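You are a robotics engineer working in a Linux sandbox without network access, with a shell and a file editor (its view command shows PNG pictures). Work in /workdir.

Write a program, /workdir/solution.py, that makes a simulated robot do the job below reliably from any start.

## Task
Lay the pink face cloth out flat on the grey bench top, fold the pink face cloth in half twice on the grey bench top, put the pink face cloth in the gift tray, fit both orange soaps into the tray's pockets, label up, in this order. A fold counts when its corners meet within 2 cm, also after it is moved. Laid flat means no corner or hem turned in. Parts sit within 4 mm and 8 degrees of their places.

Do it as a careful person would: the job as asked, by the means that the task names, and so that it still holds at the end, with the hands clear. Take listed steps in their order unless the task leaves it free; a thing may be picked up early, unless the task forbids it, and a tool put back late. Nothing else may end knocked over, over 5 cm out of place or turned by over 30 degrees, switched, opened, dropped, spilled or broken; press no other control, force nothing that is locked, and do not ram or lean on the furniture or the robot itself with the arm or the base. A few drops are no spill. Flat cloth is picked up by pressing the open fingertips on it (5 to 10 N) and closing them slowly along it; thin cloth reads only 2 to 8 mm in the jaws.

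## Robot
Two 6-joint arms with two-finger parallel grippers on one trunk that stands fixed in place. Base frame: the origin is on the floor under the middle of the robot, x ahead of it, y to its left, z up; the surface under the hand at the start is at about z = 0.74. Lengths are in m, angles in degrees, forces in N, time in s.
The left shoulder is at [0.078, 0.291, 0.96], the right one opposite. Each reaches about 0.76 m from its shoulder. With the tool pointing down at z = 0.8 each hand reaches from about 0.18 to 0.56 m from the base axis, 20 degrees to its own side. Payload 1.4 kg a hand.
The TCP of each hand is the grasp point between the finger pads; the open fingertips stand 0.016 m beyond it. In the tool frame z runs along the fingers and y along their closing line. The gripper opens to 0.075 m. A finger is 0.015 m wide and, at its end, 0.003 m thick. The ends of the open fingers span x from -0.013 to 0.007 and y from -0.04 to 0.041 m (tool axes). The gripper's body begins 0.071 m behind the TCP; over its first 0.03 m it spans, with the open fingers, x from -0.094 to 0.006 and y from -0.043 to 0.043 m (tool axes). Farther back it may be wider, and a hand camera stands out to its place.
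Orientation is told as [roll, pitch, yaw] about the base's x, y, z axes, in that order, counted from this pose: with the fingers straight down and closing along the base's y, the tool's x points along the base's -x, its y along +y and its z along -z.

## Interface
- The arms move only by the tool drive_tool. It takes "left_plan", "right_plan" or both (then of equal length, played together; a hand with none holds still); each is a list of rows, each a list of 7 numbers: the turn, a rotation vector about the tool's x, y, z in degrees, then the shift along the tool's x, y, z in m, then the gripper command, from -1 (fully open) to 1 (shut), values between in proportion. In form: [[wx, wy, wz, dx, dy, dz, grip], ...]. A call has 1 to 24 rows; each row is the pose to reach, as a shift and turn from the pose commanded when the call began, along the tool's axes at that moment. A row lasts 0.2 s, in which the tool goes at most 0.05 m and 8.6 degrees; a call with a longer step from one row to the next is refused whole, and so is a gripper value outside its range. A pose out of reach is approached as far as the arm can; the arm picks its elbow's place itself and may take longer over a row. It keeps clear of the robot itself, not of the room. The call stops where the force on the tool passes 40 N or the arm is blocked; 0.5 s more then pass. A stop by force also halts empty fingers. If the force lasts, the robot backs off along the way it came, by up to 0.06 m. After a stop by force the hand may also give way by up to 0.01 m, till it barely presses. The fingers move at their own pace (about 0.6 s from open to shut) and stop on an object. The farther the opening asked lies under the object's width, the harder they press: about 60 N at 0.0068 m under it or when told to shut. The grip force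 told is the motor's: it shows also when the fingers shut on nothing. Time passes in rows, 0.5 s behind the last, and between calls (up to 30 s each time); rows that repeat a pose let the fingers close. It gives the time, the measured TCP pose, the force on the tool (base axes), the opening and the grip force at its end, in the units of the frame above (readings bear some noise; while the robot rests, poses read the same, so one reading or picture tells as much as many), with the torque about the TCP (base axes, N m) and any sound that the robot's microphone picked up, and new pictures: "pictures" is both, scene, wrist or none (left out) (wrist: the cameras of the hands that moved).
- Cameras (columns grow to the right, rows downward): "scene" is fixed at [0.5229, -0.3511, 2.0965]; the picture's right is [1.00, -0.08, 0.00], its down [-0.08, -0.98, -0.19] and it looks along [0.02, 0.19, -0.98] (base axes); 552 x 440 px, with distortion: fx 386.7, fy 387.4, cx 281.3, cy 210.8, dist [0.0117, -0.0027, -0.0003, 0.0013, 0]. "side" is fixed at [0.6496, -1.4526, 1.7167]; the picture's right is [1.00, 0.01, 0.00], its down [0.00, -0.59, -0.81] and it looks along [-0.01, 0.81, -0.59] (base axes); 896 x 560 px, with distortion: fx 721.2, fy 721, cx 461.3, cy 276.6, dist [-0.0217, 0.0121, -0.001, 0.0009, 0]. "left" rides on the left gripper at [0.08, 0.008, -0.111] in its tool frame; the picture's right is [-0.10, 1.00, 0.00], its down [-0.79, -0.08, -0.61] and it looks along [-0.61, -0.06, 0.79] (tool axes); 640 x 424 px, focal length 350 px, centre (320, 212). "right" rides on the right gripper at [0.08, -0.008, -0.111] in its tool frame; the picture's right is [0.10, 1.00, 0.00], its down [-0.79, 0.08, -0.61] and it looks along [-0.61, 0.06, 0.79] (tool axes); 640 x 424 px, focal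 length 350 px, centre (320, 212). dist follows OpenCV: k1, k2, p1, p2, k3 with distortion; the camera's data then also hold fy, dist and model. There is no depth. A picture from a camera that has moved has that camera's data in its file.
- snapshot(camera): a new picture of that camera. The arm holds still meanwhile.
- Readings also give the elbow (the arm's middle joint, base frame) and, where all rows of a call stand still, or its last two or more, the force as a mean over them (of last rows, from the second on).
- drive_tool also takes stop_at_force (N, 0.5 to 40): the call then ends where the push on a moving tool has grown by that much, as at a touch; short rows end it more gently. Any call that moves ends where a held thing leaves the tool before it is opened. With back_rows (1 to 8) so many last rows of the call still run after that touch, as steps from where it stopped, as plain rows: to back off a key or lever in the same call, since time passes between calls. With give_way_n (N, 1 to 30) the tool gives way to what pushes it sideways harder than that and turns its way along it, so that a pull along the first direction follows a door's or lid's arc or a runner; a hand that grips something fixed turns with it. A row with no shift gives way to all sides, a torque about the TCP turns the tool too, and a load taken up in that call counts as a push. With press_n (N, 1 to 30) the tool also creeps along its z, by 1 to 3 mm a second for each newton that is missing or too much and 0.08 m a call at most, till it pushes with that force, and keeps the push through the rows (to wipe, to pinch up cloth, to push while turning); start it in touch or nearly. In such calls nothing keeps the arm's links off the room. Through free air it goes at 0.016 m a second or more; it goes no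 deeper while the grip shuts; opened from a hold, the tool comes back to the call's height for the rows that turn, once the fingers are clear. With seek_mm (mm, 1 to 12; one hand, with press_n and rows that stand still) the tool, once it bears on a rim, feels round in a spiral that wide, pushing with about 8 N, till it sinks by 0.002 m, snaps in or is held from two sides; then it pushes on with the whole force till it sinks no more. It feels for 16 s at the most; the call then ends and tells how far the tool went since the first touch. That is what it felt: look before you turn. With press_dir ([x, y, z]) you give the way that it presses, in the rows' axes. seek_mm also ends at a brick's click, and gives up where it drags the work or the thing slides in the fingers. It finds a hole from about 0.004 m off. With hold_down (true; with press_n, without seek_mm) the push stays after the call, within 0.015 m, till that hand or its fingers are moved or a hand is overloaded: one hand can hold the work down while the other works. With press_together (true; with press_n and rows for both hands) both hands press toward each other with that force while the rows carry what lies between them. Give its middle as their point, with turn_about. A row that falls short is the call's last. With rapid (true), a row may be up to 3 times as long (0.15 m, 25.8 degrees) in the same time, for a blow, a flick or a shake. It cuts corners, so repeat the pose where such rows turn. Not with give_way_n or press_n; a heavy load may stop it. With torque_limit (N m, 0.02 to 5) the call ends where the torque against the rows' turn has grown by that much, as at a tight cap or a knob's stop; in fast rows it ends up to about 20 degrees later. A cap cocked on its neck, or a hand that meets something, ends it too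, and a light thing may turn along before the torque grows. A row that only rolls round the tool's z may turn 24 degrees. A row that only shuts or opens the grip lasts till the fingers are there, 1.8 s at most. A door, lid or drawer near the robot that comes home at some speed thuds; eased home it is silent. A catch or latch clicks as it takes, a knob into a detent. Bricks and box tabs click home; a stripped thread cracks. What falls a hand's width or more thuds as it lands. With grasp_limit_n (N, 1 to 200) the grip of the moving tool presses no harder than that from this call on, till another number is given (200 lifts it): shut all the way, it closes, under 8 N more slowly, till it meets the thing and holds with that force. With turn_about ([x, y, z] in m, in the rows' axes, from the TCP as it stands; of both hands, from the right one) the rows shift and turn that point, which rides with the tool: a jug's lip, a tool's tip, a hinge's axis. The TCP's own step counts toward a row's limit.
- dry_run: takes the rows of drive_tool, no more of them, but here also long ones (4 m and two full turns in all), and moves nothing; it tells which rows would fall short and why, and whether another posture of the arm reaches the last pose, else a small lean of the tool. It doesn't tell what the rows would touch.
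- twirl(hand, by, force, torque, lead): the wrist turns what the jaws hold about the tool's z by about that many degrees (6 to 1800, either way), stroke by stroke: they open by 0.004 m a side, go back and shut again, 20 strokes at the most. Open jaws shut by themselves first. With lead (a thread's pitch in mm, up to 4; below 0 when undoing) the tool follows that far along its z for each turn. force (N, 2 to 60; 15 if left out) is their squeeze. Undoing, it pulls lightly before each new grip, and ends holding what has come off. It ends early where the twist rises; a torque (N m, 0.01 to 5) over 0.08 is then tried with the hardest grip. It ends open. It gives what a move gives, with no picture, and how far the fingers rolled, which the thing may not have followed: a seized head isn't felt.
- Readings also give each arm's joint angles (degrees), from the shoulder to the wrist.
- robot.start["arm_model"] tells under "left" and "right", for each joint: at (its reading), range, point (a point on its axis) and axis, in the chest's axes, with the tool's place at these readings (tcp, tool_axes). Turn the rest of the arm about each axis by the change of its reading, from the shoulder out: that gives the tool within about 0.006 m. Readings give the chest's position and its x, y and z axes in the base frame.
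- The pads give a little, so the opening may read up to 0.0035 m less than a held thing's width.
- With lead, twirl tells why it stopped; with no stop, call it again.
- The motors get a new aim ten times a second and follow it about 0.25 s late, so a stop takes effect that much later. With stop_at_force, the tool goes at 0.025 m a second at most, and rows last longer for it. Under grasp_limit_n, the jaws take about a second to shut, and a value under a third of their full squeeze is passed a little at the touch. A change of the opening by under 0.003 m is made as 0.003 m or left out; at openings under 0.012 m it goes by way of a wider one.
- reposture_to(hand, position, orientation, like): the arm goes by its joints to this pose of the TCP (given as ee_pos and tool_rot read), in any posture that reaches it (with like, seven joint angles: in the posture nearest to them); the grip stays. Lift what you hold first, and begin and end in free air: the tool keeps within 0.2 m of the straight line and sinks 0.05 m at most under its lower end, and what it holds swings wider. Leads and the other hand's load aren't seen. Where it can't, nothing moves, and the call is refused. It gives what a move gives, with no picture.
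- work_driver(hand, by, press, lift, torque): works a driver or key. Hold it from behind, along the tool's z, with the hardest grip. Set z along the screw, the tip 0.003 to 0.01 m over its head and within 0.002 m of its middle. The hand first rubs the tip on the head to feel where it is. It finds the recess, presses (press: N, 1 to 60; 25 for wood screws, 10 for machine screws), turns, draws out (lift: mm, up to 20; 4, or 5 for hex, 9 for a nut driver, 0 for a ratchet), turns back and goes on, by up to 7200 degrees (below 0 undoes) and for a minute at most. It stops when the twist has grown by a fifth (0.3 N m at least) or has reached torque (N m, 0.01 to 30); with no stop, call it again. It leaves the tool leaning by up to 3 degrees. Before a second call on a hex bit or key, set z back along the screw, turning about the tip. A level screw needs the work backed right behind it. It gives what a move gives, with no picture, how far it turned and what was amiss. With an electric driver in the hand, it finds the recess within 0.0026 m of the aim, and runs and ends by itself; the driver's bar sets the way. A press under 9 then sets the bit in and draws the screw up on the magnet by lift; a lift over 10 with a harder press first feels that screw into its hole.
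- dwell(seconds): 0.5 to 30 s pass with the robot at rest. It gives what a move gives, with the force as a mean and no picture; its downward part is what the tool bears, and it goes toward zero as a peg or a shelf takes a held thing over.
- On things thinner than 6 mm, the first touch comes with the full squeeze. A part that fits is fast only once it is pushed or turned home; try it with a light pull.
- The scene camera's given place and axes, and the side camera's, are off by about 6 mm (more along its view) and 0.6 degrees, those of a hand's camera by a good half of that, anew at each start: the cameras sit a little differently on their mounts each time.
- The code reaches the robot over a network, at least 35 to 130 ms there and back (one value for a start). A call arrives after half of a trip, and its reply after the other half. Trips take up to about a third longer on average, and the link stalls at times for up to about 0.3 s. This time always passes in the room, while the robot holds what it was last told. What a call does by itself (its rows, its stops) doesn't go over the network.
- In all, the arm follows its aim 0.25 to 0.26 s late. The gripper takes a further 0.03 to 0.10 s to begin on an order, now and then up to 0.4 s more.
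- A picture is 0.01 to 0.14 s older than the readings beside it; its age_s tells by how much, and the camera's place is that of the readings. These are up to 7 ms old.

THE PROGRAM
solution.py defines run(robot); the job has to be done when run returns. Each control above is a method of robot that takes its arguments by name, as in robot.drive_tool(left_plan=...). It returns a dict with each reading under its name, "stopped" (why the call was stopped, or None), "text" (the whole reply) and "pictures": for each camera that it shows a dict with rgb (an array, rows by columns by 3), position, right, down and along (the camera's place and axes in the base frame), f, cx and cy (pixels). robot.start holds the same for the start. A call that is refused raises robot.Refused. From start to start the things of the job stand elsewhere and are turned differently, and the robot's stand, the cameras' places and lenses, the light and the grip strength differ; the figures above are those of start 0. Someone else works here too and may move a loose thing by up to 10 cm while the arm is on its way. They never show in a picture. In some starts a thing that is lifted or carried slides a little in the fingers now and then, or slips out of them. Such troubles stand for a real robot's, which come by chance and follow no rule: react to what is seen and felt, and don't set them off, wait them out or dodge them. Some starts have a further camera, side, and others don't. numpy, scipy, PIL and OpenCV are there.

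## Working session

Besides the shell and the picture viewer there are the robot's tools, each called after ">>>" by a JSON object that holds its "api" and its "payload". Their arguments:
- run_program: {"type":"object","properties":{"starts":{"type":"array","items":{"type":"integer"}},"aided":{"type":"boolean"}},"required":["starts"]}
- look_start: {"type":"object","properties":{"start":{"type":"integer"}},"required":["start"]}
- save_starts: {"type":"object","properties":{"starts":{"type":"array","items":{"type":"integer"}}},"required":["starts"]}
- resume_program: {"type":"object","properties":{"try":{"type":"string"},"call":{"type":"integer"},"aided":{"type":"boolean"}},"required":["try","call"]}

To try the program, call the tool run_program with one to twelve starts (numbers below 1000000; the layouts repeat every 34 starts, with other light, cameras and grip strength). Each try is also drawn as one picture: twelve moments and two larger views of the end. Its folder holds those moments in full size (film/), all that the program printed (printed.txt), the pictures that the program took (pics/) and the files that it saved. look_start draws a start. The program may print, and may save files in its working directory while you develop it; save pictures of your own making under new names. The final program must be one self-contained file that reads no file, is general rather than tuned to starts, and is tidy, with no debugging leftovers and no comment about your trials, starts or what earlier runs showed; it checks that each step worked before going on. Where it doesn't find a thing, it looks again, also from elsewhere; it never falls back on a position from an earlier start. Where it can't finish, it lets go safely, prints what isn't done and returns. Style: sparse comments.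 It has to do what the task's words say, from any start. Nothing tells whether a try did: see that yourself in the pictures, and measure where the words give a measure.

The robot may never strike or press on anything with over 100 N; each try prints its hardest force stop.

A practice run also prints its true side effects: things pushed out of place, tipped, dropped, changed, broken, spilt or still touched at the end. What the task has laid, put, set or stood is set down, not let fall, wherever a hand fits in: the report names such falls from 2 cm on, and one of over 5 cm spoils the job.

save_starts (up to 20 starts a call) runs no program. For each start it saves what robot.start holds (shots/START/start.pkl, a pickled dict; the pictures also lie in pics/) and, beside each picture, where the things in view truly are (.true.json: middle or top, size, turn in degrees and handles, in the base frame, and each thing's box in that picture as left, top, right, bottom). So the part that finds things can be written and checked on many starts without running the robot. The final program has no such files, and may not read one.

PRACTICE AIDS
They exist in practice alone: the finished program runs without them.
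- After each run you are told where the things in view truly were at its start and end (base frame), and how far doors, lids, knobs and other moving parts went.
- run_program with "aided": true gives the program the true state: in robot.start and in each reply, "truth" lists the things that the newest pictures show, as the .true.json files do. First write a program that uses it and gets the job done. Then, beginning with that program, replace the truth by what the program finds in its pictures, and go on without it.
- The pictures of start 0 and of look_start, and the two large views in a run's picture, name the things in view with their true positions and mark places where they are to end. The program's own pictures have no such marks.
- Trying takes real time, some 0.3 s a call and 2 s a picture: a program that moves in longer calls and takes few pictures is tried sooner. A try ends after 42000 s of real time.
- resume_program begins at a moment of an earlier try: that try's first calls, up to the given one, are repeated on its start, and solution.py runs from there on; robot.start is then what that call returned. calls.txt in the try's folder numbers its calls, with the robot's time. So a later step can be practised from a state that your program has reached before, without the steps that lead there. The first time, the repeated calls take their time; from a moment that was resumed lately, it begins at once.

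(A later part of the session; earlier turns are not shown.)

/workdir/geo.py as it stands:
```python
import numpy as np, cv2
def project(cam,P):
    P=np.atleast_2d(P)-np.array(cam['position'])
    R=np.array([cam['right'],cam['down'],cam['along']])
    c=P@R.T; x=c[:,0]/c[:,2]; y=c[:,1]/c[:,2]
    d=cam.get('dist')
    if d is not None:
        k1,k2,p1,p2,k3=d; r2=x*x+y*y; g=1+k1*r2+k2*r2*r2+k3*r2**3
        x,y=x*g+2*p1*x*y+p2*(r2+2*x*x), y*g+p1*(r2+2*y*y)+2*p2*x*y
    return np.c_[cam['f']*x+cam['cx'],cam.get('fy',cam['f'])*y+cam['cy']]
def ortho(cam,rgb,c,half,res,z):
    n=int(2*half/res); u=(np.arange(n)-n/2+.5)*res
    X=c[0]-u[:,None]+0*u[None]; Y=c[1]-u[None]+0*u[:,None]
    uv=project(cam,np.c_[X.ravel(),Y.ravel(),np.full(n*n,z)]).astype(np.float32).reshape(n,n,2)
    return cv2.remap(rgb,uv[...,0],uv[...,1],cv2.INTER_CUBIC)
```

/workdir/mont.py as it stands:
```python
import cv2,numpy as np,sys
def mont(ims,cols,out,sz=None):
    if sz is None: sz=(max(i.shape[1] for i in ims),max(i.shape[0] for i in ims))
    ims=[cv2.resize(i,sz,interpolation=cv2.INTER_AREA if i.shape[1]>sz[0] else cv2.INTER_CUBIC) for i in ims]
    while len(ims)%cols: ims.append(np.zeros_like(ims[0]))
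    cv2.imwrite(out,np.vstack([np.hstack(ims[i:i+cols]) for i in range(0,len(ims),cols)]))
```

```bash
cd /workdir; sed -n 330,430p src/e_cloth.py; cat src/z_dev.py src/x13.py keys.py
```

```text
    def first_fold(self, outline):
        """Lift the near hem till the rest has slid closer, then lay it on the far hem."""
        log('FOLD1')  #DEV
        quad, u, v = self.frame_of(outline)
        spots = self.near_corners(outline)
        if self.pinch(outline, spots, 0.042):
            turns = {h: tool(yaw_of(s.R)) for h, s in spots.items()}
            slide, shifts = VAR['slide'], dict(self.shift)
            marks = {h: c - slide * u for h, c in zip(HANDS, quad[:1:-1])}
            offset, skew, past = VAR['o'], VAR['skew'], VAR['past']
            ends = {h: c + (past - SIGN[h] * skew - 0.027) * u + (offset - SIGN[h] * 0.016) * v for h, c in marks.items()}

            def ways(stops):
                return {h: [(ends[h] - back * u, z) for back, z in stops] for h in HANDS}

            top = VAR['top']
            up = {h: [(s.at + 0.003 * u, 0.03), (s.at + VAR['topx'] * u, top)] + ways([(0.06, 0.085), (0.04, 0.055)])[h]
                  for h, s in spots.items()}
            held = self.carry(up, turns, hold=1, pictures='wrist')
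            for search, stops in ((0.05, [(0.022, 0.03)]), (0.015, [(0.006, 0.019), (0, 0.011)])):
                if held:
                    for hand in HANDS:
                        self.sight(hand, outline.points - slide * u, marks[hand], 0.022, search)
                    held = self.carry(ways(stops), turns, 0.012, hold=1, pictures='wrist')
            if held:
                self.rig.settle(HANDS, 0.002, 2)
                dev_show(self.rig, HANDS, 'placed')  #DEV
            self.shift = shifts
        self.let_go(HANDS, 0.05)

    def second_fold(self, outline):
        """Lay the strip's right end on its left one."""
        log('FOLD2')  #DEV
        quad, u, v = self.frame_of(outline)
        bite, width, inset = VAR['d2'], 0.05, VAR['s2']
        left, right = unit(quad[0] - quad[3]), unit(quad[1] - quad[2])
        edge = quad[2] + inset * right
        options = grasps('left', edge + self.shift['left'], along(v, VAR['lean2'])[:1])
        if not options:
            raise Failed('the end of the folded cloth is out of reach')
        spot = edge_spot(edge, v, bite, width, options[0][1], quad[2] + 0.5 * inset * right)
        end = quad[3] + inset * left + (VAR['past2'] - bite) * v + VAR['u2'] * u
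        turns = {'left': tool(bearing(u))}

        def way(stops):
            return {'left': [(spot.at + f * (end - spot.at), z) for f, z in stops]}

        if (self.pinch(outline, {'left': spot}, width, depth=0.004, plane=0.007)
                and self.carry(way([(0.03, 0.022), (0.34, 0.08), (0.5, 0.087), (0.62, 0.08), (0.84, 0.05)]),
                               turns, hold=1, pictures='wrist')):
            self.sight('left', outline.points, quad[3] + 0.3 * inset * left, 0.022, 0.03, 0.007)
            if self.carry(way([(0.97, 0.027), (1, 0.019)]), turns, 0.012, hold=1):
                self.rig.settle(['left'], 0.002, 2)
                self.rig.stay(['left'], pictures='wrist')  #DEV
                dev_show(self.rig, 'left', 'placed')  #DEV
        self.let_go(['left'], 0.05)

    def stow(self, outline):
        """Take the packet by its spine and draw it down into the tray."""
        log('STOW')  #DEV
        rig, hand = self.rig, 'right'
        quad, u, v = self.frame_of(outline)
        bite, width, lean = VAR['d3'], 0.062, VAR['lean3']
        edge = (quad[1] + quad[2]) / 2
        options = grasps(hand, edge + 0.02 * v + self.shift[hand], along(v, lean)[:1], 5)
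        if not options:
            raise Failed('the folded cloth is out of reach')
        spot = edge_spot(edge, v, bite, width, options[0][1], edge + 0.03 * u)
        overhang = (quad.mean(0) - spot.at) @ v + 0.003
        azimuth = bearing(self.tray[0] - base_of(hand)) + 35

        def down(tray, stops):
            trail = heading(azimuth + wrap(bearing(tray[1][:, 0]) - azimuth, 90))
            end = points_of(tray, BED)[:2] - overhang * trail
            return ({hand: [(end + x * trail, *rest) for x, *rest in stops]}, {hand: tool(bearing(trail) - 90, 0, lean)})

        if (self.pinch(outline, {hand: spot}, width, hover=0.02, depth=0.006, plane=0.013)
                and self.carry({hand: [(spot.at + 0.01 * v, 0.05), (spot.at + 0.04 * v, 0.11), (spot.at + 0.02 * v, 0.155)]},
                               {hand: spot.R}, pictures='wrist')
                and self.carry(*down(self.tray, [(0.08, 0.155)]), 0.025, hold=1, pictures='wrist')):
            dev_side(rig)  #DEV
            view = rig.hand_view(hand)
            view.hide_pink()
            shift = np.r_[self.shift[hand], 0]
            seen = sight_tray(view, (self.tray[0] + shift, self.tray[1]))
            log('  tray', None if seen is None else (seen[0] - self.tray[0] - shift) * 1000, DBG); DBG.clear()  #DEV
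            tray = self.tray if seen is None else (seen[0] - shift, seen[1])
            if self.carry(*down(tray, VAR['down']), 0.014, hold=1, pictures='wrist'):
                dev_side(rig)  #DEV
                self.carry(*down(tray, [(0, 0.02, 0.028), (0, 0.02, 0.028), (-0.022, 0.022), (-0.035, 0.045), (-0.05, 0.09)]),
                           0.012, pictures='wrist')
        self.let_go([hand], 0.05)
import time, traceback
np.set_printoptions(precision=3, suppress=True, linewidth=220)
LOG = open('log.txt', 'w'); T0 = time.time(); TRUTH = {}; NOW = [0]; VAR = {}
def log(*a): print(*a, file=LOG, flush=True)
def dev_reply(r):
    NOW[0] = r.get('time_s', NOW[0])
    soaps = []
    for t in r.get('truth') or []:
        TRUTH[t['name']] = t
        if 'guest soap' in t['name']: soaps.append(t)
    if soaps: TRUTH['soaps'] = soaps
    extra = [l for l in r['text'].split('\n') if l.startswith(('stopped', 'left hand', 'right hand', 'sound', 'heard'))]
    if extra: log('  |', str(extra)[:230])
def dev_show(rig, hands, tag):
    for h in ([hands] if isinstance(hands, str) else hands):
        p, R = rig.pose(h); L = rig.reply
        log(f"  {tag:7s} t={L['time_s']:.0f} {h[0]} p={p} e={((p - rig.arms[h].goal[0]) * 1000).round(1)} rot={np.round(L[h + '_tool_rot'])} F={np.round(L.get(h + '_mean force', L[h + '_wrist_force']))} w={L[h + '_width']} ff={L[h + '_finger_force']}")
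def dev_side(rig):
    try: dev_reply(rig.robot.snapshot(camera='side'))
    except Exception: pass
def dev_outline(o):
    c = TRUTH.get('pink face cloth'); s = ''
    if c:
        oc = np.array(c['own_corners']); s = f"open={c['lies_open']} top={c['top_z']} oc={oc.round(3).tolist()}"
    log(f"LOOK t={NOW[0]:.0f}/{time.time() - T0:.0f} area={o.area / CLOTH ** 2:.2f} angles={[round(k.angle) for k in o.corners]} {s}")
def dev_gaps(tag, u, v):
    c = TRUTH.get('pink face cloth')
    if not c: return
    oc = np.array(c['own_corners']); B = np.array([u, v])
    log('GAPS', tag, ' '.join(f"{i}-{j}:{((B @ (oc[i, :2] - oc[j, :2])) * 1000).round().astype(int).tolist()}" for i, j in ((1, 0), (2, 3), (0, 3), (1, 2))), 'z', ((oc[:, 2] - BENCH) * 1000).round().astype(int).tolist(), 'max', round(1000 * max(norm(a[:2] - b[:2]) for a in oc for b in oc)))
def which(robot):
    k = np.array(robot.start['pictures']['scene']['position'])
    return min(KEYS, key=lambda i: np.linalg.norm(KEYS[i] - k))

def dev_pose(pose): return f"{(pose[0] * 1000).round(1)} {Rot.from_matrix(pose[1]).as_euler('xyz', degrees=True).round(1)}".replace('  ', ' ')
def dev_misfit():
    t = TRUTH.get('wooden gift tray')
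    if not t: return ''
    tray = level_pose(t['centre'], 0.772, t['yaw'])
    fits = [(misfit(level_pose(s['centre'], s['centre'][2], s['yaw']), tray, k), s['tilt']) for s in TRUTH.get('soaps', []) for k in (0, 1)]
    return ' '.join(f"true {(f[0][0] * 1000).round(1)} {f[0][1]:.0f} {f[1]}" for f in fits if norm(f[0][0][:2]) < 0.04) + f" tray {t['centre'][:2]} {t['yaw']}"

STARTS=[2,3,12,19,22,26,5,9,10,8,4,33]
def main(robot):
    dev_reply(robot.start); n=which(robot); i=STARTS.index(n) if n in STARTS else 0
    VAR.update(k=i, attempts=10, corner=[15,15,-15][i%3], soap_attempts=3,
               o=[0.008,0.012][i%2], skew=[0.0,0.008][i//2%2], past=0.005,
               d2=0.033, s2=0.065, lean2=13, past2=0.003, u2=0.007,
               d3=[0.03,0.04][i//2%2], lean3=[40,50][i//6],
               down=[[(0.09,0.125),(0.08,0.095),(0.04,0.055),(0.01,0.028),(0,0.017)],[(0.14,0.15),(0.135,0.12),(0.09,0.09),(0.045,0.055),(0.01,0.028),(0,0.017)]][i%2])
    VAR.update([dict(slide=0.065,top=0.145,topx=0.0),dict(slide=0.045,top=0.145,topx=0.02),dict(slide=0.0,top=0.11,topx=0.08)][i//4])
    log('VAR',{k:v for k,v in VAR.items() if k in('corner','o','skew','d3','lean3','slide')})
    rig=Rig(robot); job=Cloth(rig)
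    for _ in range(2):
        o=job.spread(); q,u,v=job.frame_of(o)
        job.first_fold(o); o=job.look(); dev_gaps('fold1',u,v)
        if o.area<0.58*CLOTH**2: break
    else: return
    for _ in range(2):
        job.second_fold(o); o=job.look(); dev_gaps('fold2',u,v)
        if o.area<0.34*CLOTH**2: break
    else: return
    for _ in range(2):
        job.stow(o); o=job.look(); a=bearing(job.tray[0]-base_of('right'))+35; w=heading(a+wrap(bearing(job.tray[1][:,0])-a,90)); dev_gaps('stow',-left_of(w),w)
        d=o.centre-points_of(job.tray,BED)[:2]; log('off centre',d@-left_of(w),d@w)
        if norm(d)<0.1: break
    else: return
    Soaps(rig).fill(); job.look(); dev_gaps('end',-left_of(w),w)
def run(robot):
    try: main(robot)
    except Exception: log('  | EXC',traceback.format_exc()[-500:])
KEYS= {0: [0.5229, -0.3511, 2.0965], 1: [0.714, -0.3639, 2.1057], 2: [0.797, -0.1178, 2.093], 3: [0.4942, 0.3049, 2.0258], 4: [0.6223, -0.3479, 2.1127], 5: [0.4034, -0.0348, 2.1077], 6: [0.5946, 0.2754, 2.0359], 7: [0.5277, 0.2607, 2.0621], 8: [0.7397, -0.2101, 2.1163], 9: [0.6429, -0.1826, 2.1044], 10: [0.7607, 0.1437, 2.0873], 11: [0.8035, 0.1129, 2.0745], 12: [0.7441, -0.4067, 2.0466], 13: [0.3264, -0.0575, 2.0821], 14: [0.7221, 0.1651, 2.0787], 15: [0.4911, -0.2925, 2.0989], 16: [0.6945, -0.3607, 2.138], 17: [0.5243, -0.3061, 2.1474], 18: [0.1679, 0.4354, 2.1281], 19: [0.8094, 0.187, 2.0704], 20: [0.43, -0.2379, 2.1285], 21: [0.7866, 0.2136, 2.0382], 22: [0.6829, 0.2871, 2.0397], 23: [0.7053, 0.2442, 2.0534], 24: [0.7151, 0.3512, 2.0177], 25: [0.1763, 0.2641, 2.0189], 26: [0.6223, 0.2111, 2.0816], 27: [0.5901, 0.2713, 2.0471], 28: [0.7445, -0.4944, 2.0152], 29: [0.3325, 0.0525, 2.1316], 30: [0.454, 0.0749, 2.1238], 31: [0.2004, -0.1664, 2.0695], 32: [0.5699, -0.2863,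 2.107], 33: [0.4721, 0.2937, 2.0472]}
```

```bash
cd /workdir; cat src/d_things.py src/f_soap.py
```

```text
# ---------------------------------------------------------------- the tray and the soaps

# The tray's frame lies at the middle of its rim, x toward the pockets; a soap's at its centre, x lengthwise.
TRAY = np.array([0.134, 0.103, 0.032])
WALL, DIVIDER = 0.006, 0.069
BED = np.array([-0.031, 0, -0.027])
POCKETS = np.array([[0.1, 0.0462, -0.003], [0.1, -0.0462, -0.003]])
LIP, POCKET_DEPTH = np.array([0.022, 0.0277, 0]), 0.008
SOAP, ROUND, BAND = np.array([0.026, 0.02, 0.01]), 0.0018, 0.0143
CUBE = np.array([[x, y, z] for x in (1, -1) for y in (1, -1) for z in (1, -1)])
BRIGHT, WARM, WOODEN = np.array([[0.4, 0.4, 0.4], [1, 0, -1], [1, 1, -1]])


def level_pose(xy, z, yaw):
    return np.array([xy[0], xy[1], z]), rz(math.radians(yaw))


def points_of(pose, points):
    return pose[0] + np.asarray(points, float) @ pose[1].T


def within(frame, pose):
    """A pose as told in another's frame."""
    return frame[1].T @ (pose[0] - frame[0]), frame[1].T @ pose[1]


def carried(frame, pose):
    return frame[0] + frame[1] @ pose[0], frame[1] @ pose[1]


def tray_edges():
    """Edges as (start, end, the way across them, the colour that is lost on crossing)."""
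    x, y = TRAY[:2] - WALL / 2
    bars = [((-x, y, 0), (x, y, 0)), ((x, y, 0), (x, -y, 0)), ((x, -y, 0), (-x, -y, 0)),
            ((-x, -y, 0), (-x, y, 0)), ((DIVIDER, y, 0), (DIVIDER, -y, 0))]
    edges = []
    for a, b in np.array(bars):
        run = unit(b - a) * WALL
        for out in (np.cross(run, UP), np.cross(UP, run)):
            edges.append((a + run + out / 2, b - run + out / 2, out, WOODEN))
    for pocket, side in itertools.product(POCKETS, ((1, 0, 0), (-1, 0, 0), (0, 1, 0), (0, -1, 0))):
        middle, run = pocket + side * LIP, 0.9 * np.cross(side, UP) * LIP
        edges.append((middle - run, middle + run, -np.array(side), BRIGHT))
    return edges


def soap_edges(eye):
    """The edges of a soap that are seen from `eye`, a point in its frame."""
    x, y, z = np.eye(3)
    core, edges = SOAP - ROUND, []
    faces = [s * axis for axis in (z, y, x) for s in (1, -1)]
    shown = [face @ eye > abs(face) @ SOAP + 0.05 * norm(eye) for face in faces]
    for i, face in enumerate(faces):
        for j, other in enumerate(faces):
            if not shown[i] or face @ other or shown[j] and i > 0:
                continue
            run, axis = np.cross(face, other), (face + other) * core
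            out = unit(face + other) if shown[j] else unit(np.cross(run, eye - axis))
            middle, end = axis + ROUND * out * np.sign(out @ (face + other)), abs(run) @ core
            spans = [(-end, -BAND - 0.001), (BAND + 0.001, end)] if run @ x else [(-end, end)]
            if shown[j]:
                spans = [(0.002 - BAND, BAND - 0.002)] if run @ x else spans
            edges += [(middle + a * run, middle + b * run, other, BRIGHT if shown[j] else WARM) for a, b in spans]
        if shown[i] and not face @ x:
            run = np.cross(face, x) * core
            edges += [(face * SOAP + s * BAND * x - run, face * SOAP + s * BAND * x + run, -s * x, WARM)
                      for s in (1, -1)]
    return edges


def fit_edges(view, edges, pose, doubt, step, blurs):
    """Pull a pose, known to `doubt` (shifts, turns), onto the picture's edges: (share of them found, pose)."""
    rows = [(a + f * (b - a), unit(b - a), unit(out), colour) for a, b, out, colour in edges
            for f in np.linspace(0, 1, int(norm(b - a) / step) + 2)]
    points, tangents, outs, colours = map(np.array, zip(*rows))
    image = cv2.GaussianBlur(view.rgb / view.grey.astype(np.float32), (0, 0), 0.7)
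    prior = np.diag(1 / np.r_[doubt[:3], np.radians(doubt[3:])] ** 2)
    x = np.zeros(6)

    def moved(x):
        return pose[0] + x[:3], turn_of(x[3:]) @ pose[1]

    def project(x, offset=0):
        return view.pixels(points_of(moved(x), points + offset))

    def drops(at, normal, offsets):
        uv = (at[:, None] + offsets[:, None] * normal[:, None]).astype(np.float32)
        gap = (1.2 * normal[:, None]).astype(np.float32)
        before, after = (cv2.remap(image, uv + s * gap, None, cv2.INTER_LINEAR) for s in (-1, 1))
        seen = np.minimum(*(cv2.remap(view.seen, uv + 2 * s * gap, None, cv2.INTER_NEAREST) for s in (-1, 1)))
        return np.maximum(((before - after) * colours[:, None]).sum(-1), 0) * seen, seen

    for blur in blurs:
        at = project(x)
        normal = (project(x, 1e-3 * tangents) - at)[:, ::-1] * [1, -1]
        normal *= np.sign((normal * (project(x, 1e-3 * outs) - at)).sum(1, keepdims=True))
        normal /= np.linalg.norm(normal, axis=1, keepdims=True) + 1e-9
        offsets = np.arange(-2 * blur - 1, 2 * blur + 1.1, 0.5)
        pull = drops(at, normal, offsets)[0] ** 3 * np.exp(-0.5 * (offsets / blur) ** 2)
        shift = pull @ offsets / (pull.sum(1) + 1e-9)
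        weight = np.minimum(np.cbrt(pull.max(1)) / 0.15, 1) ** 2 / (blur ** 2 + 2 * shift ** 2) / 4
        J = np.stack([((project(x + d) - at) * normal).sum(1) / 1e-4 for d in 1e-4 * np.eye(6)], 1)
        x += np.linalg.solve(J.T * weight @ J + prior, J.T @ (weight * shift) * 1.3 - prior @ x)
    drop, seen = drops(project(x), normal, np.zeros(1))
    return float(np.minimum(drop / 0.12, 1).sum() / max(seen.sum(), 0.25 * len(seen))), moved(x)


def fit_tray(view, pose, doubt, blurs=(8, 6, 5, 4, 3, 3, 2, 2, 1.5, 1.5, 1.5)):
    return fit_edges(view, tray_edges(), pose, doubt, 0.003, blurs)


def fit_soap(view, pose, doubt, blurs=(8, 6, 5, 4, 3, 3, 2, 2)):
    for stage in (blurs, (2, 1.5, 1.5, 1.5)):
        edges = soap_edges(pose[1].T @ (view.at - pose[0]))
        if not edges:
            return 0.0, pose
        score, pose = fit_edges(view, edges, pose, doubt, 0.0012, stage)
    return score, pose


def best_of(fits):
    return max(fits, key=lambda fit: fit[0])


def rough_tray(view, low, high, yaws):
    """The place and yaw, but for a half turn, at which the tray's outline best fits the wood in view."""
    patch = Patch(view, low, high, 0.004, BENCH + 0.02)
    wood, (a, b) = (2 * patch.wood() - 1) * patch.seen * (1 - patch.pink()), TRAY[:2]
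    margin = [(s * (a + 0.02), 0, 0.015, b) for s in (1, -1)] + [(0, s * (b + 0.02), a, 0.015) for s in (1, -1)]
    scores = np.array([patch.mean_over(wood, yaw, (0, 0, a, b)) - 0.5 * patch.mean_over(wood, yaw, *margin)
                       for yaw in yaws])
    k, row, column = np.unravel_index(scores.argmax(), scores.shape)
    DBG['rough'] = round(float(scores.max()), 2)  #DEV
    return (patch.xy[row, column], yaws[k]) if scores.max() > 0.2 else None


def find_tray(view):
    """The tray's pose in a fixed camera's picture, or None."""
    rough = rough_tray(view, (0.05, -0.85), (1.0, 0.75), np.arange(0, 180, 5))
    if rough is None:
        return None
    score, pose = best_of(fit_tray(view, level_pose(rough[0], BENCH + TRAY[2], rough[1] + flip),
                                   (0.02, 0.02, 0.005, 0.3, 0.3, 5), (4, 3, 3, 2, 2, 1.5, 1.5))
                          for flip in (0, 180))
    DBG['tray'] = DBG['rough'], score  #DEV
    return pose if score > 0.35 else None


def sight_tray(view, guess):
    """The tray's full pose in a hand camera's picture, or None."""
    doubt = (0.02, 0.02, 0.012, 4, 4, 5)
    fits = [fit_tray(view, guess, doubt)]
    if fits[0][0] < 0.85:
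        rough = rough_tray(view, guess[0][:2] - 0.3, guess[0][:2] + 0.3,
                           bearing(guess[1][:, 0]) + np.arange(-30, 31, 5))
        for dx, dy in [(0, 0), (1, 0), (-1, 0), (0, 1), (0, -1), (1, 1), (1, -1), (-1, 1), (-1, -1)] if rough else []:
            start = level_pose(rough[0] + 0.011 * np.array([dx, dy]), BENCH + TRAY[2], rough[1])
            fits.append(fit_tray(view, start, doubt, (14, 12, 10, 8, 8, 6, 6, 5, 4, 3, 3, 2, 2, 1.5, 1.5)))
    score, pose = best_of(fits)
    DBG['tray'] = [round(f[0], 2) for f in fits]  #DEV
    return pose if score > 0.62 else None


def sight_soap(view, guess, spread=0.008):
    """The full pose of a soap that lies about at `guess`, or None."""
    doubt = (0.01, 0.01, 0.008, 4, 4, 10)
    offsets = [(0, 0, 0), (1, 0, 0), (-1, 0, 0), (0, 1, 0), (0, -1, 0), (0, 0, 1), (0, 0, -1)]
    fits = [fit_soap(view, (guess[0] + spread * np.array(offset), guess[1]), doubt) for offset in offsets]
    score, pose = best_of(fits)
    DBG['soap'] = [round(f[0], 2) for f in fits]  #DEV
    return pose if score > 0.6 else None


def find_soaps(view, low=(0.1, -0.7), high=(0.78, 0.6), z=BENCH + 0.014):
    """Rough poses of the soaps that lie label up, the clearest first."""
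    patch = Patch(view, low, high, 0.002, z + SOAP[2])
    orange = ramp(patch.red + patch.yellow, 0, 0.9) * patch.seen
    green = ramp(patch.red, 0, -0.4) * (patch.yellow > -0.02) * patch.seen
    middle, half, yaws, scores = (SOAP[0] + BAND) / 2, (SOAP[0] - BAND) / 2, np.arange(0, 180, 10), []
    for yaw in yaws:
        ends = np.minimum(*(patch.mean_over(orange, yaw, (s * middle, 0, half, SOAP[1])) for s in (1, -1)))
        band = patch.mean_over(orange, yaw, (0, 0, BAND - 0.003, SOAP[1]))
        stripe = np.maximum(*(patch.mean_over(green, yaw, (0, s * 0.015, 0.012, 0.005)) for s in (1, -1)))
        scores.append(np.maximum(ends - band, 0) * (0.25 + ramp(stripe, 0.02, 0.3)))
    scores = np.array(scores)
    best, found = scores.max(0), []
    while best.max() > max(0.08, 0.25 * scores.max()) and len(found) < 2:
        spot = np.unravel_index(best.argmax(), best.shape)
        DBG.setdefault('soaps', []).append(round(float(best.max()), 2))  #DEV
        found.append(level_pose(patch.xy[spot], z, yaws[scores[:, spot[0], spot[1]].argmax()]))
        best[np.linalg.norm(patch.xy - patch.xy[spot], axis=2) < 0.055] = 0
    DBG.setdefault('soaps', []).append(round(float(best.max()), 2))  #DEV
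    return found


DBG = {}  #DEV

# ---------------------------------------------------------------- the soaps

def seat_of(tray, pocket, flip=0, lift=0.0):
    """The pose of a soap in a pocket, or `lift` above that."""
    return carried(tray, (POCKETS[pocket] + UP * (SOAP[2] - POCKET_DEPTH + lift), rz(math.radians(90 + flip))))


def hand_for(soap, held):
    """The hand's pose that puts a soap, `held` so in its frame, at a pose."""
    R = soap[1] @ held[1].T
    return soap[0] - R @ held[0], R


def misfit(soap, tray, pocket):
    """How a soap lies off its seat: the shift in the tray's axes, the yaw and the tilt."""
    p, R = within(seat_of(tray, pocket), soap)
    return p, wrap(bearing(R[:, 0]), 180), math.degrees(math.acos(min(R[2, 2], 1)))


class Soaps:
    def __init__(self, rig):
        self.rig = rig
        self.seated = set()

    def is_placed(self, soap, tray):
        return any(norm(misfit(soap, tray, k)[0][:2]) < 0.04 for k in self.seated)

    def survey(self):
        tray = self.rig.search(find_tray, 'the tray')
        soaps = self.rig.search(lambda view: [s for s in find_soaps(view) if not self.is_placed(s, tray)], 'a soap')
        log('SURVEY', NOW[0], tray[0], round(bearing(tray[1][:, 0])), [s[0] for s in soaps], DBG); DBG.clear()  #DEV
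        return tray, soaps

    def plan(self, soap, tray):
        """Hand, hold, pocket and flip with which the hand reaches both the soap and its seat."""
        def strain(hand, p, R):
            out = np.r_[unit(p[:2] - base_of(hand)[:2]), 0]
            if not reaches(hand, p, R):
                return math.inf
            return 5 * sum(not reaches(hand, p + k * out + z * UP, R)
                           for k, z in ((-0.01, -0.01), (-0.025, 0), (0.015, 0.02), (0.03, 0.04)))

        plans = []
        for hand, yaw, pitch in itertools.product(HANDS, (90, -90, 0, 180), range(-36, 41, 4)):
            R = tool(yaw, pitch)
            held = within((-TIP * R[:, 2] + 0.009 * abs(R[2, 0]) * UP, R), (np.zeros(3), np.eye(3)))
            cost = 0.6 * abs(pitch) + 6 * (yaw % 180 == 0) + strain(hand, *hand_for(soap, held))
            for pocket, flip in itertools.product({0, 1} - self.seated, (0, 180)) if cost < math.inf else ():
                plans.append((cost + strain(hand, *hand_for(seat_of(tray, pocket, flip), held)),
                              hand, held, pocket, flip))
        plans = [p for p in plans if p[0] < math.inf]
        return min(plans, key=lambda p: p[0])[1:] if plans else None

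    def reach(self, hand, soap, held, lift=0.0):
        p, R = hand_for(soap, held)
        end = tips(p, R)
        return leaning(hand, end[:2], end[2] - BENCH + lift, R)

    def bring(self, hand, pose, step=0.012, within=0.001):
        """Go to a pose with care and take a picture there."""
        done = self.rig.move({hand: [(*pose, None)]}, step=step, hold=1)
        self.rig.settle([hand], within, 3)
        self.rig.stay([hand], pictures='wrist')
        dev_show(self.rig, hand, 'bring')  #DEV
        return done

    def look_for(self, hand, soap, tray):
        """The soap nearest to where one is expected, as the hand's camera sees it, or None."""
        view, xy = self.rig.hand_view(hand), soap[0][:2]
        rough = sorted(find_soaps(view, xy - 0.17, xy + 0.17, soap[0][2]), key=lambda s: norm(s[0] - soap[0]))
        for guess in rough + [soap]:
            found = sight_soap(view, guess)
            log('  soap', guess[0], DBG, None if found is None else dev_pose(found)); DBG.clear()  #DEV
            if found is not None and not self.is_placed(found, tray):
                flip = 180 * (found[1][:, 0] @ soap[1][:, 0] < 0)
                return found[0], found[1] @ rz(math.radians(flip))
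        return None

    def take(self, hand, soap, held, tray):
        """Grip a soap and lift it; returns how it then lies in the hand and where it lay, or None."""
        rig = self.rig
        size = 2 * abs(held[1][1]) @ SOAP
        rig.travel({hand: self.reach(hand, soap, held, 0.11)}, size + 0.018,
                   then={hand: [(*self.reach(hand, soap, held, 0.075), None)]}, hold=1, pictures='wrist')
        for look in range(4):
            seen = self.look_for(hand, soap, tray)
            if seen is None:
                return None
            soap, moved = seen, norm(seen[0] - soap[0])
            if look and moved < 0.008:
                break
            self.bring(hand, self.reach(hand, soap, held, 0.06 if moved > 0.06 else 0.026), 0.02, 0.002)
        self.bring(hand, self.reach(hand, soap, held), 0.008, 0.002)
        log('  at soap', dev_pose(within(rig.pose(hand), sight_soap(rig.hand_view(hand), soap) or soap)), 'want', dev_pose(held), DBG); DBG.clear()  #DEV
        rig.grip([hand], 0.0, hold=3, grasp_limit_n=20)
        dev_show(rig, hand, 'grip')  #DEV
        if abs(rig.width(hand) - size) > 0.006:
            return None
        rig.move({hand: [(*self.reach(hand, soap, held, 0.056), None)]}, step=0.014, hold=1, pictures='wrist')
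        held = self.in_hand(hand, rig.hand_view(hand), held)
        return held and (held, soap)

    def in_hand(self, hand, view, held):
        """How the soap now lies in the hand; None if it is gone."""
        if self.rig.width(hand) < 0.03:
            return None
        pose = self.rig.pose(hand)
        seen = sight_soap(view, carried(pose, held), 0.005)
        log('  held', None if seen is None else dev_pose(within(pose, seen)), DBG); DBG.clear()  #DEV
        return held if seen is None else within(pose, seen)

    def take_stock(self, hand, held, tray):
        """How the soap lies in the hand and where the tray is, by the last picture; None if either is lost."""
        view = self.rig.hand_view(hand)
        held = self.in_hand(hand, view, held)
        if held is None:
            return None
        view.hide(points_of(carried(self.rig.pose(hand), held), CUBE * (SOAP + 0.001)))
        tray = sight_tray(view, tray)
        log('  tray', None if tray is None else dev_pose(tray), DBG); DBG.clear()  #DEV
        return tray and (held, tray)

    def set_in(self, hand, held, tray, pocket, flip):
        """Steer the held soap over the pocket by sight and circle it in; returns the tray's pose, or None."""
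        rig = self.rig

        def at(xy, height):
            p, R = seat_of(tray, pocket, flip, POCKET_DEPTH + height)
            return self.reach(hand, (p + np.r_[xy, 0], R), held)

        if not rig.travel({hand: at((0, 0), 0.037)}, hold=1, pictures='wrist'):
            return None
        looks, pushes, pushed = 0, 0, False
        while pushes < 6 and looks < 8:
            stock = self.take_stock(hand, held, tray)
            if stock is None:
                return None
            held, tray = stock
            soap = carried(rig.pose(hand), held)
            off, yaw, tilt = misfit(soap, tray, pocket)
            log(f'  MISFIT {off * 1000} {yaw:.1f} {tilt:.1f} | {dev_misfit()}')  #DEV
            bias = 0.002 * bool(pushes) * heading(120 * pushes)
            looks += 1
            if pushed and off[2] < POCKET_DEPTH - 0.0028 and abs(off[:2]).max() < 0.0035:
                rig.grip([hand], rig.width(hand) + 0.009, hold=2)
                rig.move({hand: [(*self.reach(hand, soap, held, 0.035), None)]}, step=0.01, hold=1, pictures='wrist')
                return tray
            if pushed:
                rig.move({hand: [(*at(bias, 0.012), None)]}, step=0.01)
                looks, pushes, pushed = 0, pushes + 1, False
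            elif (off[2] < POCKET_DEPTH + 0.01 and abs(yaw) < 2 + 0.5 * looks
                  and norm(soap[0][:2] - seat_of(tray, pocket)[0][:2] - bias) < 0.001 + 0.0004 * looks):
                radii = np.array([0, 2, 3, 4, 4, 5, 5, 6, 6, 7, 7, 7, 6, 5, 4, 2, 0]) / 1000
                rig.move({hand: [(*at(bias + r * heading(51 * k), -0.003 - 0.0005 * k), None)
                                 for k, r in enumerate(radii)]}, step=0.007, hold=1, pictures='wrist')
                dev_show(rig, hand, 'lower')  #DEV
                looks, pushed = 0, True
                continue
            self.bring(hand, at(bias, 0.02 if norm(off[:2]) > 0.015 else 0.006))
        return None

    def put_back(self, hand, held, soap):
        rig = self.rig
        rig.rise([hand], 0.09)
        rig.travel({hand: self.reach(hand, soap, held, 0.05)})
        rig.move({hand: [(*self.reach(hand, soap, held, -0.002), None)]}, step=0.01, hold=1)
        rig.grip([hand], rig.width(hand) + 0.015, hold=2)

    def is_seated(self, hand, tray, pocket):
        view = self.rig.hand_view(hand)
        soap, tray = sight_soap(view, seat_of(tray, pocket), 0.004), sight_tray(view, tray)
        if soap is None or tray is None:
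            log('  SEATED?', DBG); DBG.clear()  #DEV
            return False
        off, yaw, tilt = misfit(soap, tray, pocket)
        log(f'  SEATED {off * 1000} {yaw:.1f} {tilt:.1f} | {dev_misfit()}', DBG); DBG.clear()  #DEV
        return abs(off).max() < 0.004 and abs(yaw) < 6 and tilt < 6

    def move_one(self, soap, tray, hand, held, pocket, flip):
        log('PLAN', hand, dev_pose(held), pocket, flip)  #DEV
        taken = self.take(hand, soap, held, tray)
        if taken:
            tray = self.set_in(hand, taken[0], tray, pocket, flip)
            if tray and self.is_seated(hand, tray, pocket):
                self.seated.add(pocket)
            elif self.rig.width(hand) > 0.03 and self.rig.squeeze(hand) > 3:
                self.put_back(hand, *taken)

    def fill(self):
        for _ in range(VAR.get('soap_attempts', 8)):
            tray, soaps = self.survey()
            for soap in soaps:
                plan = self.plan(soap, tray)
                if plan:
                    self.move_one(soap, tray, *plan)
                    break
            if len(self.seated) == 2:
                return
        raise Failed(f'{2 - len(self.seated)} of the soaps not seated')
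```

```bash
cd /workdir; cat fake.py sm.sh pk.py f1.py f2.py pv.py; ls runs | tail -14; ls runs/014_start2 ; ls runs/014_start2/pics | head -5
```

```text
# dry check: kinematic robot with a painted flat cloth
import pickle,json,sys,numpy as np,cv2
G={}; exec(open('solution.py').read(),G); globals().update({k:v for k,v in G.items() if not k.startswith('__')})
class Fake:
    class Refused(Exception): pass
    def __init__(s,n):
        s.start=pickle.load(open(f'shots/{n}/start.pkl','rb')); s.start['truth']=json.load(open(f'shots/{n}/pics/000_scene.true.json'))['things']; s.st=dict(s.start); s.looks=0
        s.polys=[None,[(.54,.28),(.30,.27),(.29,.02),(.46,.04),(.53,.15)],[(.555,.273),(.29,.273),(.29,.008),(.555,.008)],[(.44,.273),(.305,.273),(.305,.008),(.44,.008)],[(.44,.273),(.305,.273),(.305,.14),(.44,.14)]]
        v=View(s.start['pictures']['scene']); v.balance(); o=find_cloth(v); s.polys[0]=o.points; t=find_tray(v); G['find_tray']=lambda view:t
    def paint(s,cam):
        cam=dict(cam); im=np.full(cam['rgb'].shape,150,np.uint8); P=np.array(s.polys[min(max(s.looks-1,0),4)]); P=np.vstack([np.linspace(a,b,30) for a,b in zip(P,np.roll(P,-1,0))])
        cv2.fillPoly(im,[np.clip(View(cam).pixels(np.c_[P,np.full(len(P),0.743)]),-5000,5000).astype(np.int32)],(220,160,162)); cam['rgb']=im; return cam
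    def drive_tool(s,**k):
        s.st=dict(s.st); s.st['text']=''; s.st['pictures']={}
        for h in('left','right'):
            if h+'_plan' in k:
                rows=np.array(k[h+'_plan']); assert len(rows)<=24
                assert np.linalg.norm(np.diff(np.vstack([np.zeros(3),rows[:,3:6]]),axis=0),axis=1).max()<=(0.15 if k.get("rapid") else 0.05)
                R=Rot.from_euler('xyz',s.st[h+'_tool_rot'],degrees=True).as_matrix()@DOWN; r=rows[-1]
                p=np.array(s.st[h+'_ee_pos'])+R@r[3:6]; R=R@Rot.from_rotvec(r[:3],degrees=True).as_matrix()
                s.st[h+'_ee_pos']=list(p); s.st[h+'_tool_rot']=list(Rot.from_matrix(R@DOWN).as_euler('xyz',degrees=True))
                s.st[h+'_width']=max(0.003,(1-r[6])/2*SPAN); s.st[h+'_finger_force']=50*(r[6]==1)
                if k.get('pictures'):
                    g=SIGN[h]; A=np.array([[-0.10*g,1,0],[-.79,-.08*g,-.61],[-.61,-.06*g,.79]])@R.T
                    s.st['pictures'][h]=s.paint(dict(s.start['pictures'][h],position=p+R@[0.08,0.008*g,-0.111],right=A[0],down=A[1],along=A[2]))
        s.st['time_s']+=0.2*len(rows)+0.6
        return s.st
    def dry_run(s,**k):
        assert all(len(v)<=24 for v in k.values()); return dict(text='every row is in reach')
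    def snapshot(s,camera):
        s.looks+=camera=='scene'; return dict(truth=s.start['truth'],text='',pictures={camera:s.paint(s.start['pictures'][camera])})
for n in map(int,sys.argv[1:]):
    f=Fake(n); G['run'](f); print(n,f.st['time_s'])
r=$1; shift
for n in "$@"; do echo == $n; grep -h "^VAR\|LOOK\|GAPS\|  |\|PULL\|LAY\|None\|Failed\|off centre\|^NOTE" runs/${r}_start$n/log.txt | sed 's/ top=.*//; s/LOOK //' | tr -d "'" | cut -c1-${W:-170}; done
# packets in the scene pictures with true corners: python3 pk.py run cols "(lo,hi)" radius px
import sys,glob,cv2,json,re,numpy as np
from mont import mont
from geo import *
run=sys.argv[1]; cols=int(sys.argv[2]); lo,hi=eval(sys.argv[3]); r=float(sys.argv[4]); px=int(sys.argv[5]) if len(sys.argv)>5 else 300
ims=[]
for d in sorted(glob.glob('runs/'+run+'*/'),key=lambda s:int(re.findall(r'start(\d+)',s)[0])):
    n=re.findall(r'start(\d+)',d)[0]
    cam=json.load(open(d+'pics/000_scene.json')); last=None
    calls=[l.split() for l in open(d+'calls.txt')]
    looks=re.findall(r'LOOK t=(\d+)/\d+ area=([\d.]+).*?oc=(\[\[.*?\]\])',open(d+'log.txt').read())
    fs=sorted(glob.glob(d+'pics/*_scene.png'))[1:]
    for (t,a,oc),f in zip(looks,fs):
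        oc=np.array(eval(oc))
        if not lo<float(a)<hi or (last is not None and abs(oc-last).max()<0.003): continue
        last=oc
        G={}
        im=cv2.imread(f); c=oc[:,:2].mean(0); big=ortho(cam,im,c,0.15,0.001,0.755).astype(float)
        m=(big[...,2]>1.15*big[...,1])&(big[...,1]-big[...,0]<0.4*(big[...,2]-big[...,1])+5); ys,xs=np.nonzero(m)
        if len(ys): c=c-np.array([ys.mean()-150,xs.mean()-150])*0.001
        I=ortho(cam,im,c,r,2*r/px,0.755)
        for k,p in enumerate(oc):
            q=(int(px/2-(p[1]-c[1])/r*px/2),int(px/2-(p[0]-c[0])/r*px/2)); cv2.circle(I,q,2,(255,0,0) if p[2]<0.762 else (0,160,0),-1)
        cv2.putText(I,n+':'+f.split('/')[-1][:3]+' '+str(round(1000*max(np.linalg.norm(a[:2]-b[:2]) for a in oc for b in oc))),(5,20),0,0.6,(0,0,255),2); ims.append(I)
mont(ims,cols,'v/m0.png'); print(len(ims))
import sys,glob,cv2,re
from mont import mont
ims=[]
for n in sys.argv[2:]:
    d=f'runs/{sys.argv[1]}_start{n}/'; looks=re.findall(r'LOOK t=(\d+)/\d+ area=([\d.]+)',open(d+'log.txt').read()); fs=sorted(glob.glob(d+'pics/*_scene.png'))[1:]
    k=[i for i,(t,a) in enumerate(looks) if i and float(a)<0.6 and float(looks[i-1][1])>0.95][0]
    for h in ('left','right'):
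        ws=[f for f in sorted(glob.glob(d+f'pics/*_{h}.png')) if fs[k-1]<f<fs[k]]
        for f in (ws[-3],ws[-1]):
            im=cv2.imread(f)[70:330,220:420].copy(); cv2.putText(im,n+':'+f.split('/')[-1][:5],(5,18),0,0.55,(0,0,255),2); ims.append(im)
mont(ims,8,'v/m0.png',(240,312))
import sys,glob,cv2,re
from mont import mont
ims=[]
for n in sys.argv[2:]:
    d=f'runs/{sys.argv[1]}_start{n}/'; looks=re.findall(r'LOOK t=(\d+)/\d+ area=([\d.]+)',open(d+'log.txt').read()); fs=sorted(glob.glob(d+'pics/*_scene.png'))[1:]
    k=[i for i,(t,a) in enumerate(looks) if i and float(a)<0.33 and float(looks[i-1][1])>0.45][0]
    ws=[f for f in sorted(glob.glob(d+'pics/*_left.png')) if fs[k-1]<f<fs[k]]
    for f in (ws[-3],ws[-1]):
        im=cv2.imread(f); cv2.putText(im,n+':'+f.split('/')[-1][:3],(5,30),0,1,(0,0,255),2); ims.append(im)
mont(ims,4,'v/m0.png',(480,318))
import sys,glob,cv2
from mont import mont
d=glob.glob('runs/'+sys.argv[1]+'*')[0]; cols=int(sys.argv[2]); w=int(sys.argv[3])
fs=[]
for a in sys.argv[4:]: fs+=sorted(glob.glob(d+'/pics/'+a+'*.png')) or sorted(glob.glob(d+'/'+a+'*.png')) or sorted(glob.glob(d+'/'+a+'*.jpg'))
ims=[]
for f in fs:
    im=cv2.imread(f); cv2.putText(im,f.split('/')[-1][:-4],(5,22),0,0.7,(0,0,255),2); ims.append(im)
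mont(ims,cols,'v/m0.png',(w,int(w*ims[0].shape[0]/ims[0].shape[1]))); print(len(ims))
013_start8
013_start9
014_start10
014_start12
014_start19
014_start2
014_start22
014_start26
014_start3
014_start33
014_start4
014_start5
014_start8
014_start9
calls.txt
film
film.png
log.txt
pics
printed.txt
solution.py
000_left.json
000_left.png
000_right.json
000_right.png
000_scene.json
```

```bash
cd /workdir; python3 pk.py 014 6 "(0,0.33)" 0.12 300; grep -h GAPS runs/014_start*/log.txt | grep -v "stow\|end" | cut -c1-150
```

```text
18
GAPS fold1 1-0:[3, 9] 2-3:[8, 11] 0-3:[10, 267] 1-2:[5, 265] z [3, 13, 14, 3] max 276
GAPS fold2 1-0:[4, 9] 2-3:[15, 23] 0-3:[17, 22] 1-2:[6, 8] z [3, 10, 18, 37] max 37
GAPS fold1 1-0:[-9, 6] 2-3:[9, 11] 0-3:[3, 268] 1-2:[-15, 264] z [5, 12, 16, 3] max 275
GAPS fold2 1-0:[-9, 6] 2-3:[17, 20] 0-3:[33, 13] 1-2:[7, -1] z [4, 9, 17, 33] max 35
GAPS fold1 1-0:[-22, -266] 2-3:[-11, -263] 0-3:[-1, -10] 1-2:[-11, -13] z [3, 5, 17, 9] max 277
GAPS fold2 1-0:[-16, -21] 2-3:[2, -25] 0-3:[-1, -10] 1-2:[-18, -6] z [3, 38, 21, 6] max 35
GAPS fold1 1-0:[-13, 6] 2-3:[5, 16] 0-3:[1, 266] 1-2:[-17, 256] z [8, 19, 16, 3] max 272
GAPS fold2 1-0:[-14, 5] 2-3:[11, 4] 0-3:[7, 28] 1-2:[-18, 28] z [7, 20, 13, 29] max 33
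GAPS fold1 1-0:[-24, -266] 2-3:[-15, -261] 0-3:[7, -5] 1-2:[-2, -10] z [5, 4, 11, 17] max 271
GAPS fold2 1-0:[-8, -27] 2-3:[4, -18] 0-3:[5, -4] 1-2:[-6, -14] z [3, 32, 21, 13] max 31
GAPS fold1 1-0:[12, -10] 2-3:[-6, -21] 0-3:[-2, 258] 1-2:[16, 268] z [14, 3, 3, 19] max 279
GAPS fold2 1-0:[12, -11] 2-3:[-16, 4] 0-3:[-22, 38] 1-2:[6, 23] z [13, 3, 22, 7] max 44
GAPS fold1 1-0:[-2, 19] 2-3:[-21, 11] 0-3:[8, -268] 1-2:[28, -260] z [3, 19, 13, 7] max 280
GAPS fold2 1-0:[4, 5] 2-3:[-22, 9] 0-3:[7, -21] 1-2:[33, -25] z [18, 6, 12, 6] max 40
GAPS fold1 1-0:[-15, 9] 2-3:[17, 16] 0-3:[8, 267] 1-2:[-25, 260] z [5, 17, 10, 3] max 276
GAPS fold2 1-0:[-14, 9] 2-3:[12, 7] 0-3:[10, 5] 1-2:[-17, 7] z [4, 14, 19, 31] max 18
GAPS fold1 1-0:[-17, 10] 2-3:[9, 10] 0-3:[38, 265] 1-2:[13, 265] z [3, 15, 15, 3] max 275
GAPS fold2 1-0:[-17, 9] 2-3:[9, 6] 0-3:[8, 2] 1-2:[-18, 5] z [3, 7, 12, 30] max 19
GAPS fold1 1-0:[-8, 9] 2-3:[9, 14] 0-3:[17, 267] 1-2:[0, 263] z [3, 12, 8, 3] max 277
GAPS fold2 1-0:[-7, 9] 2-3:[7, 1] 0-3:[-3, 10] 1-2:[-17, 19] z [3, 8, 16, 29] max 25
```

View /workdir/v/m0.png

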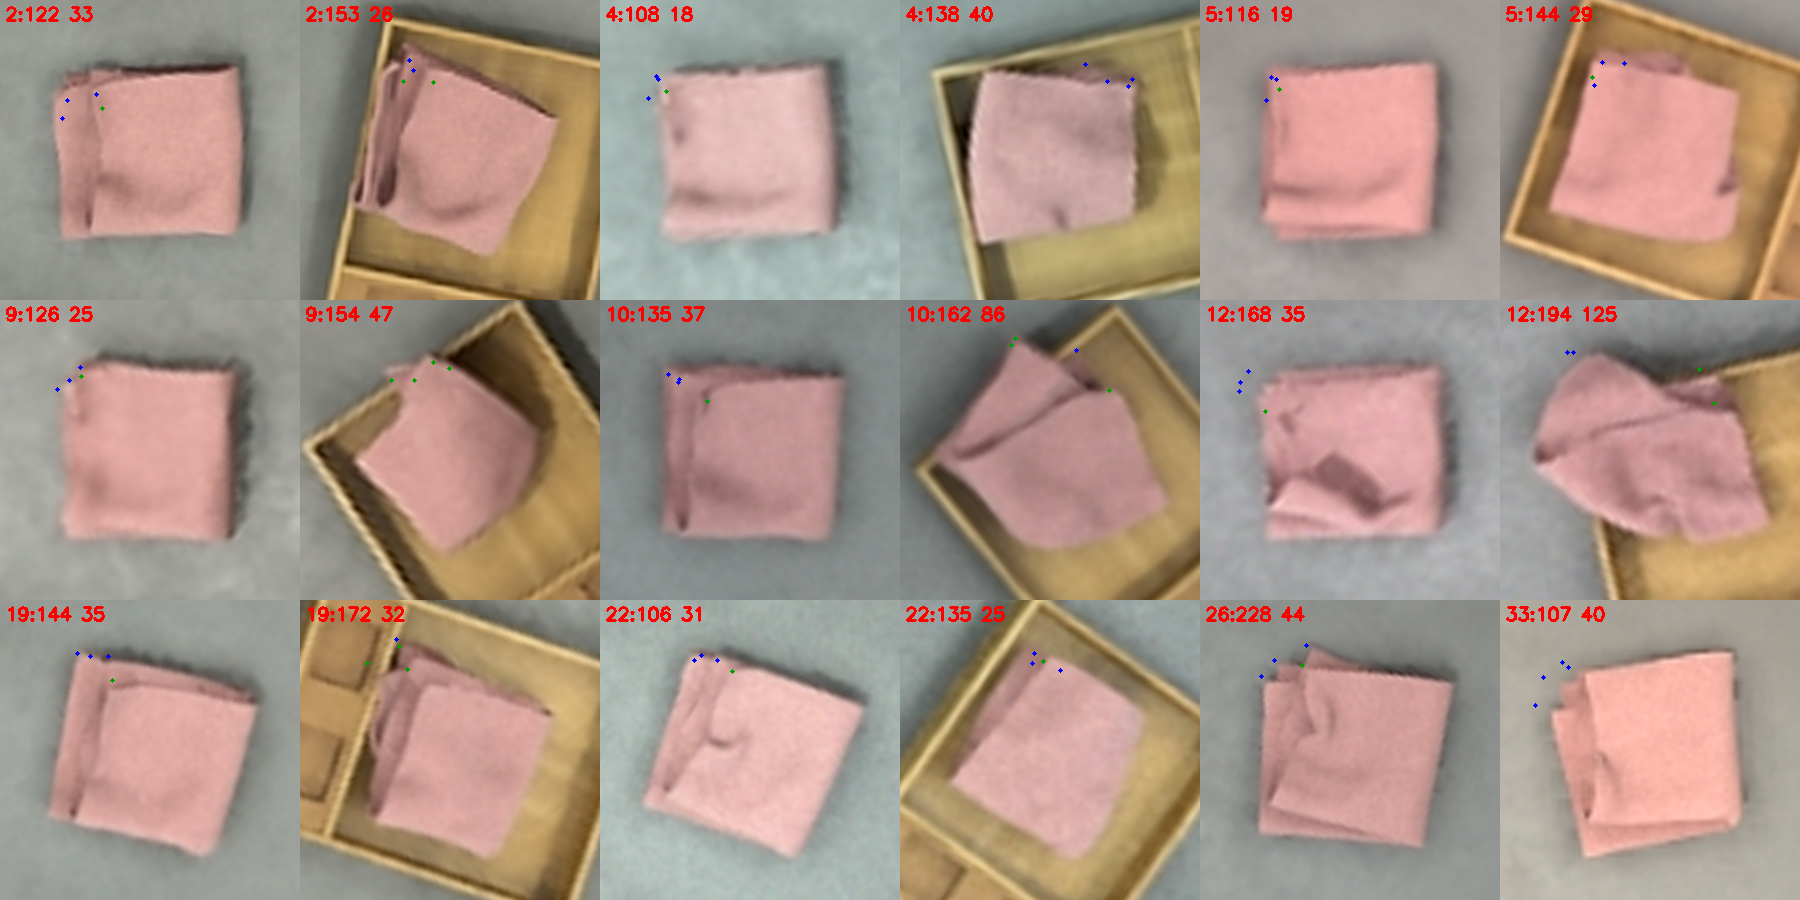

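```bash
cd /workdir; cat > h2.py <<'E'
import sys,glob,cv2,re
from mont import mont
ims=[]
for n in sys.argv[2:]:
    d=f'runs/{sys.argv[1]}_start{n}/'; looks=re.findall(r'LOOK t=(\d+)/\d+ area=([\d.]+)',open(d+'log.txt').read()); fs=sorted(glob.glob(d+'pics/*_scene.png'))[1:]
    k=[i for i,(t,a) in enumerate(looks) if i and float(a)<0.33 and float(looks[i-1][1])>0.45][0]
    ws=[f for f in sorted(glob.glob(d+'pics/*_left.png')) if fs[k-1]<f<fs[k]]
    wr=[f for f in sorted(glob.glob(d+'pics/*_right.png')) if fs[k]<f]
    for f in (ws[0],wr[0]):
        im=cv2.imread(f); cv2.putText(im,n+':'+f.split('/')[-1][:3],(5,30),0,1,(0,0,255),2); ims.append(im)
mont(ims,4,'v/m0.png',(480,318))
E
python3 h2.py 014 2 4 5 9 10 19 22 33
```

```text
(no output)
```

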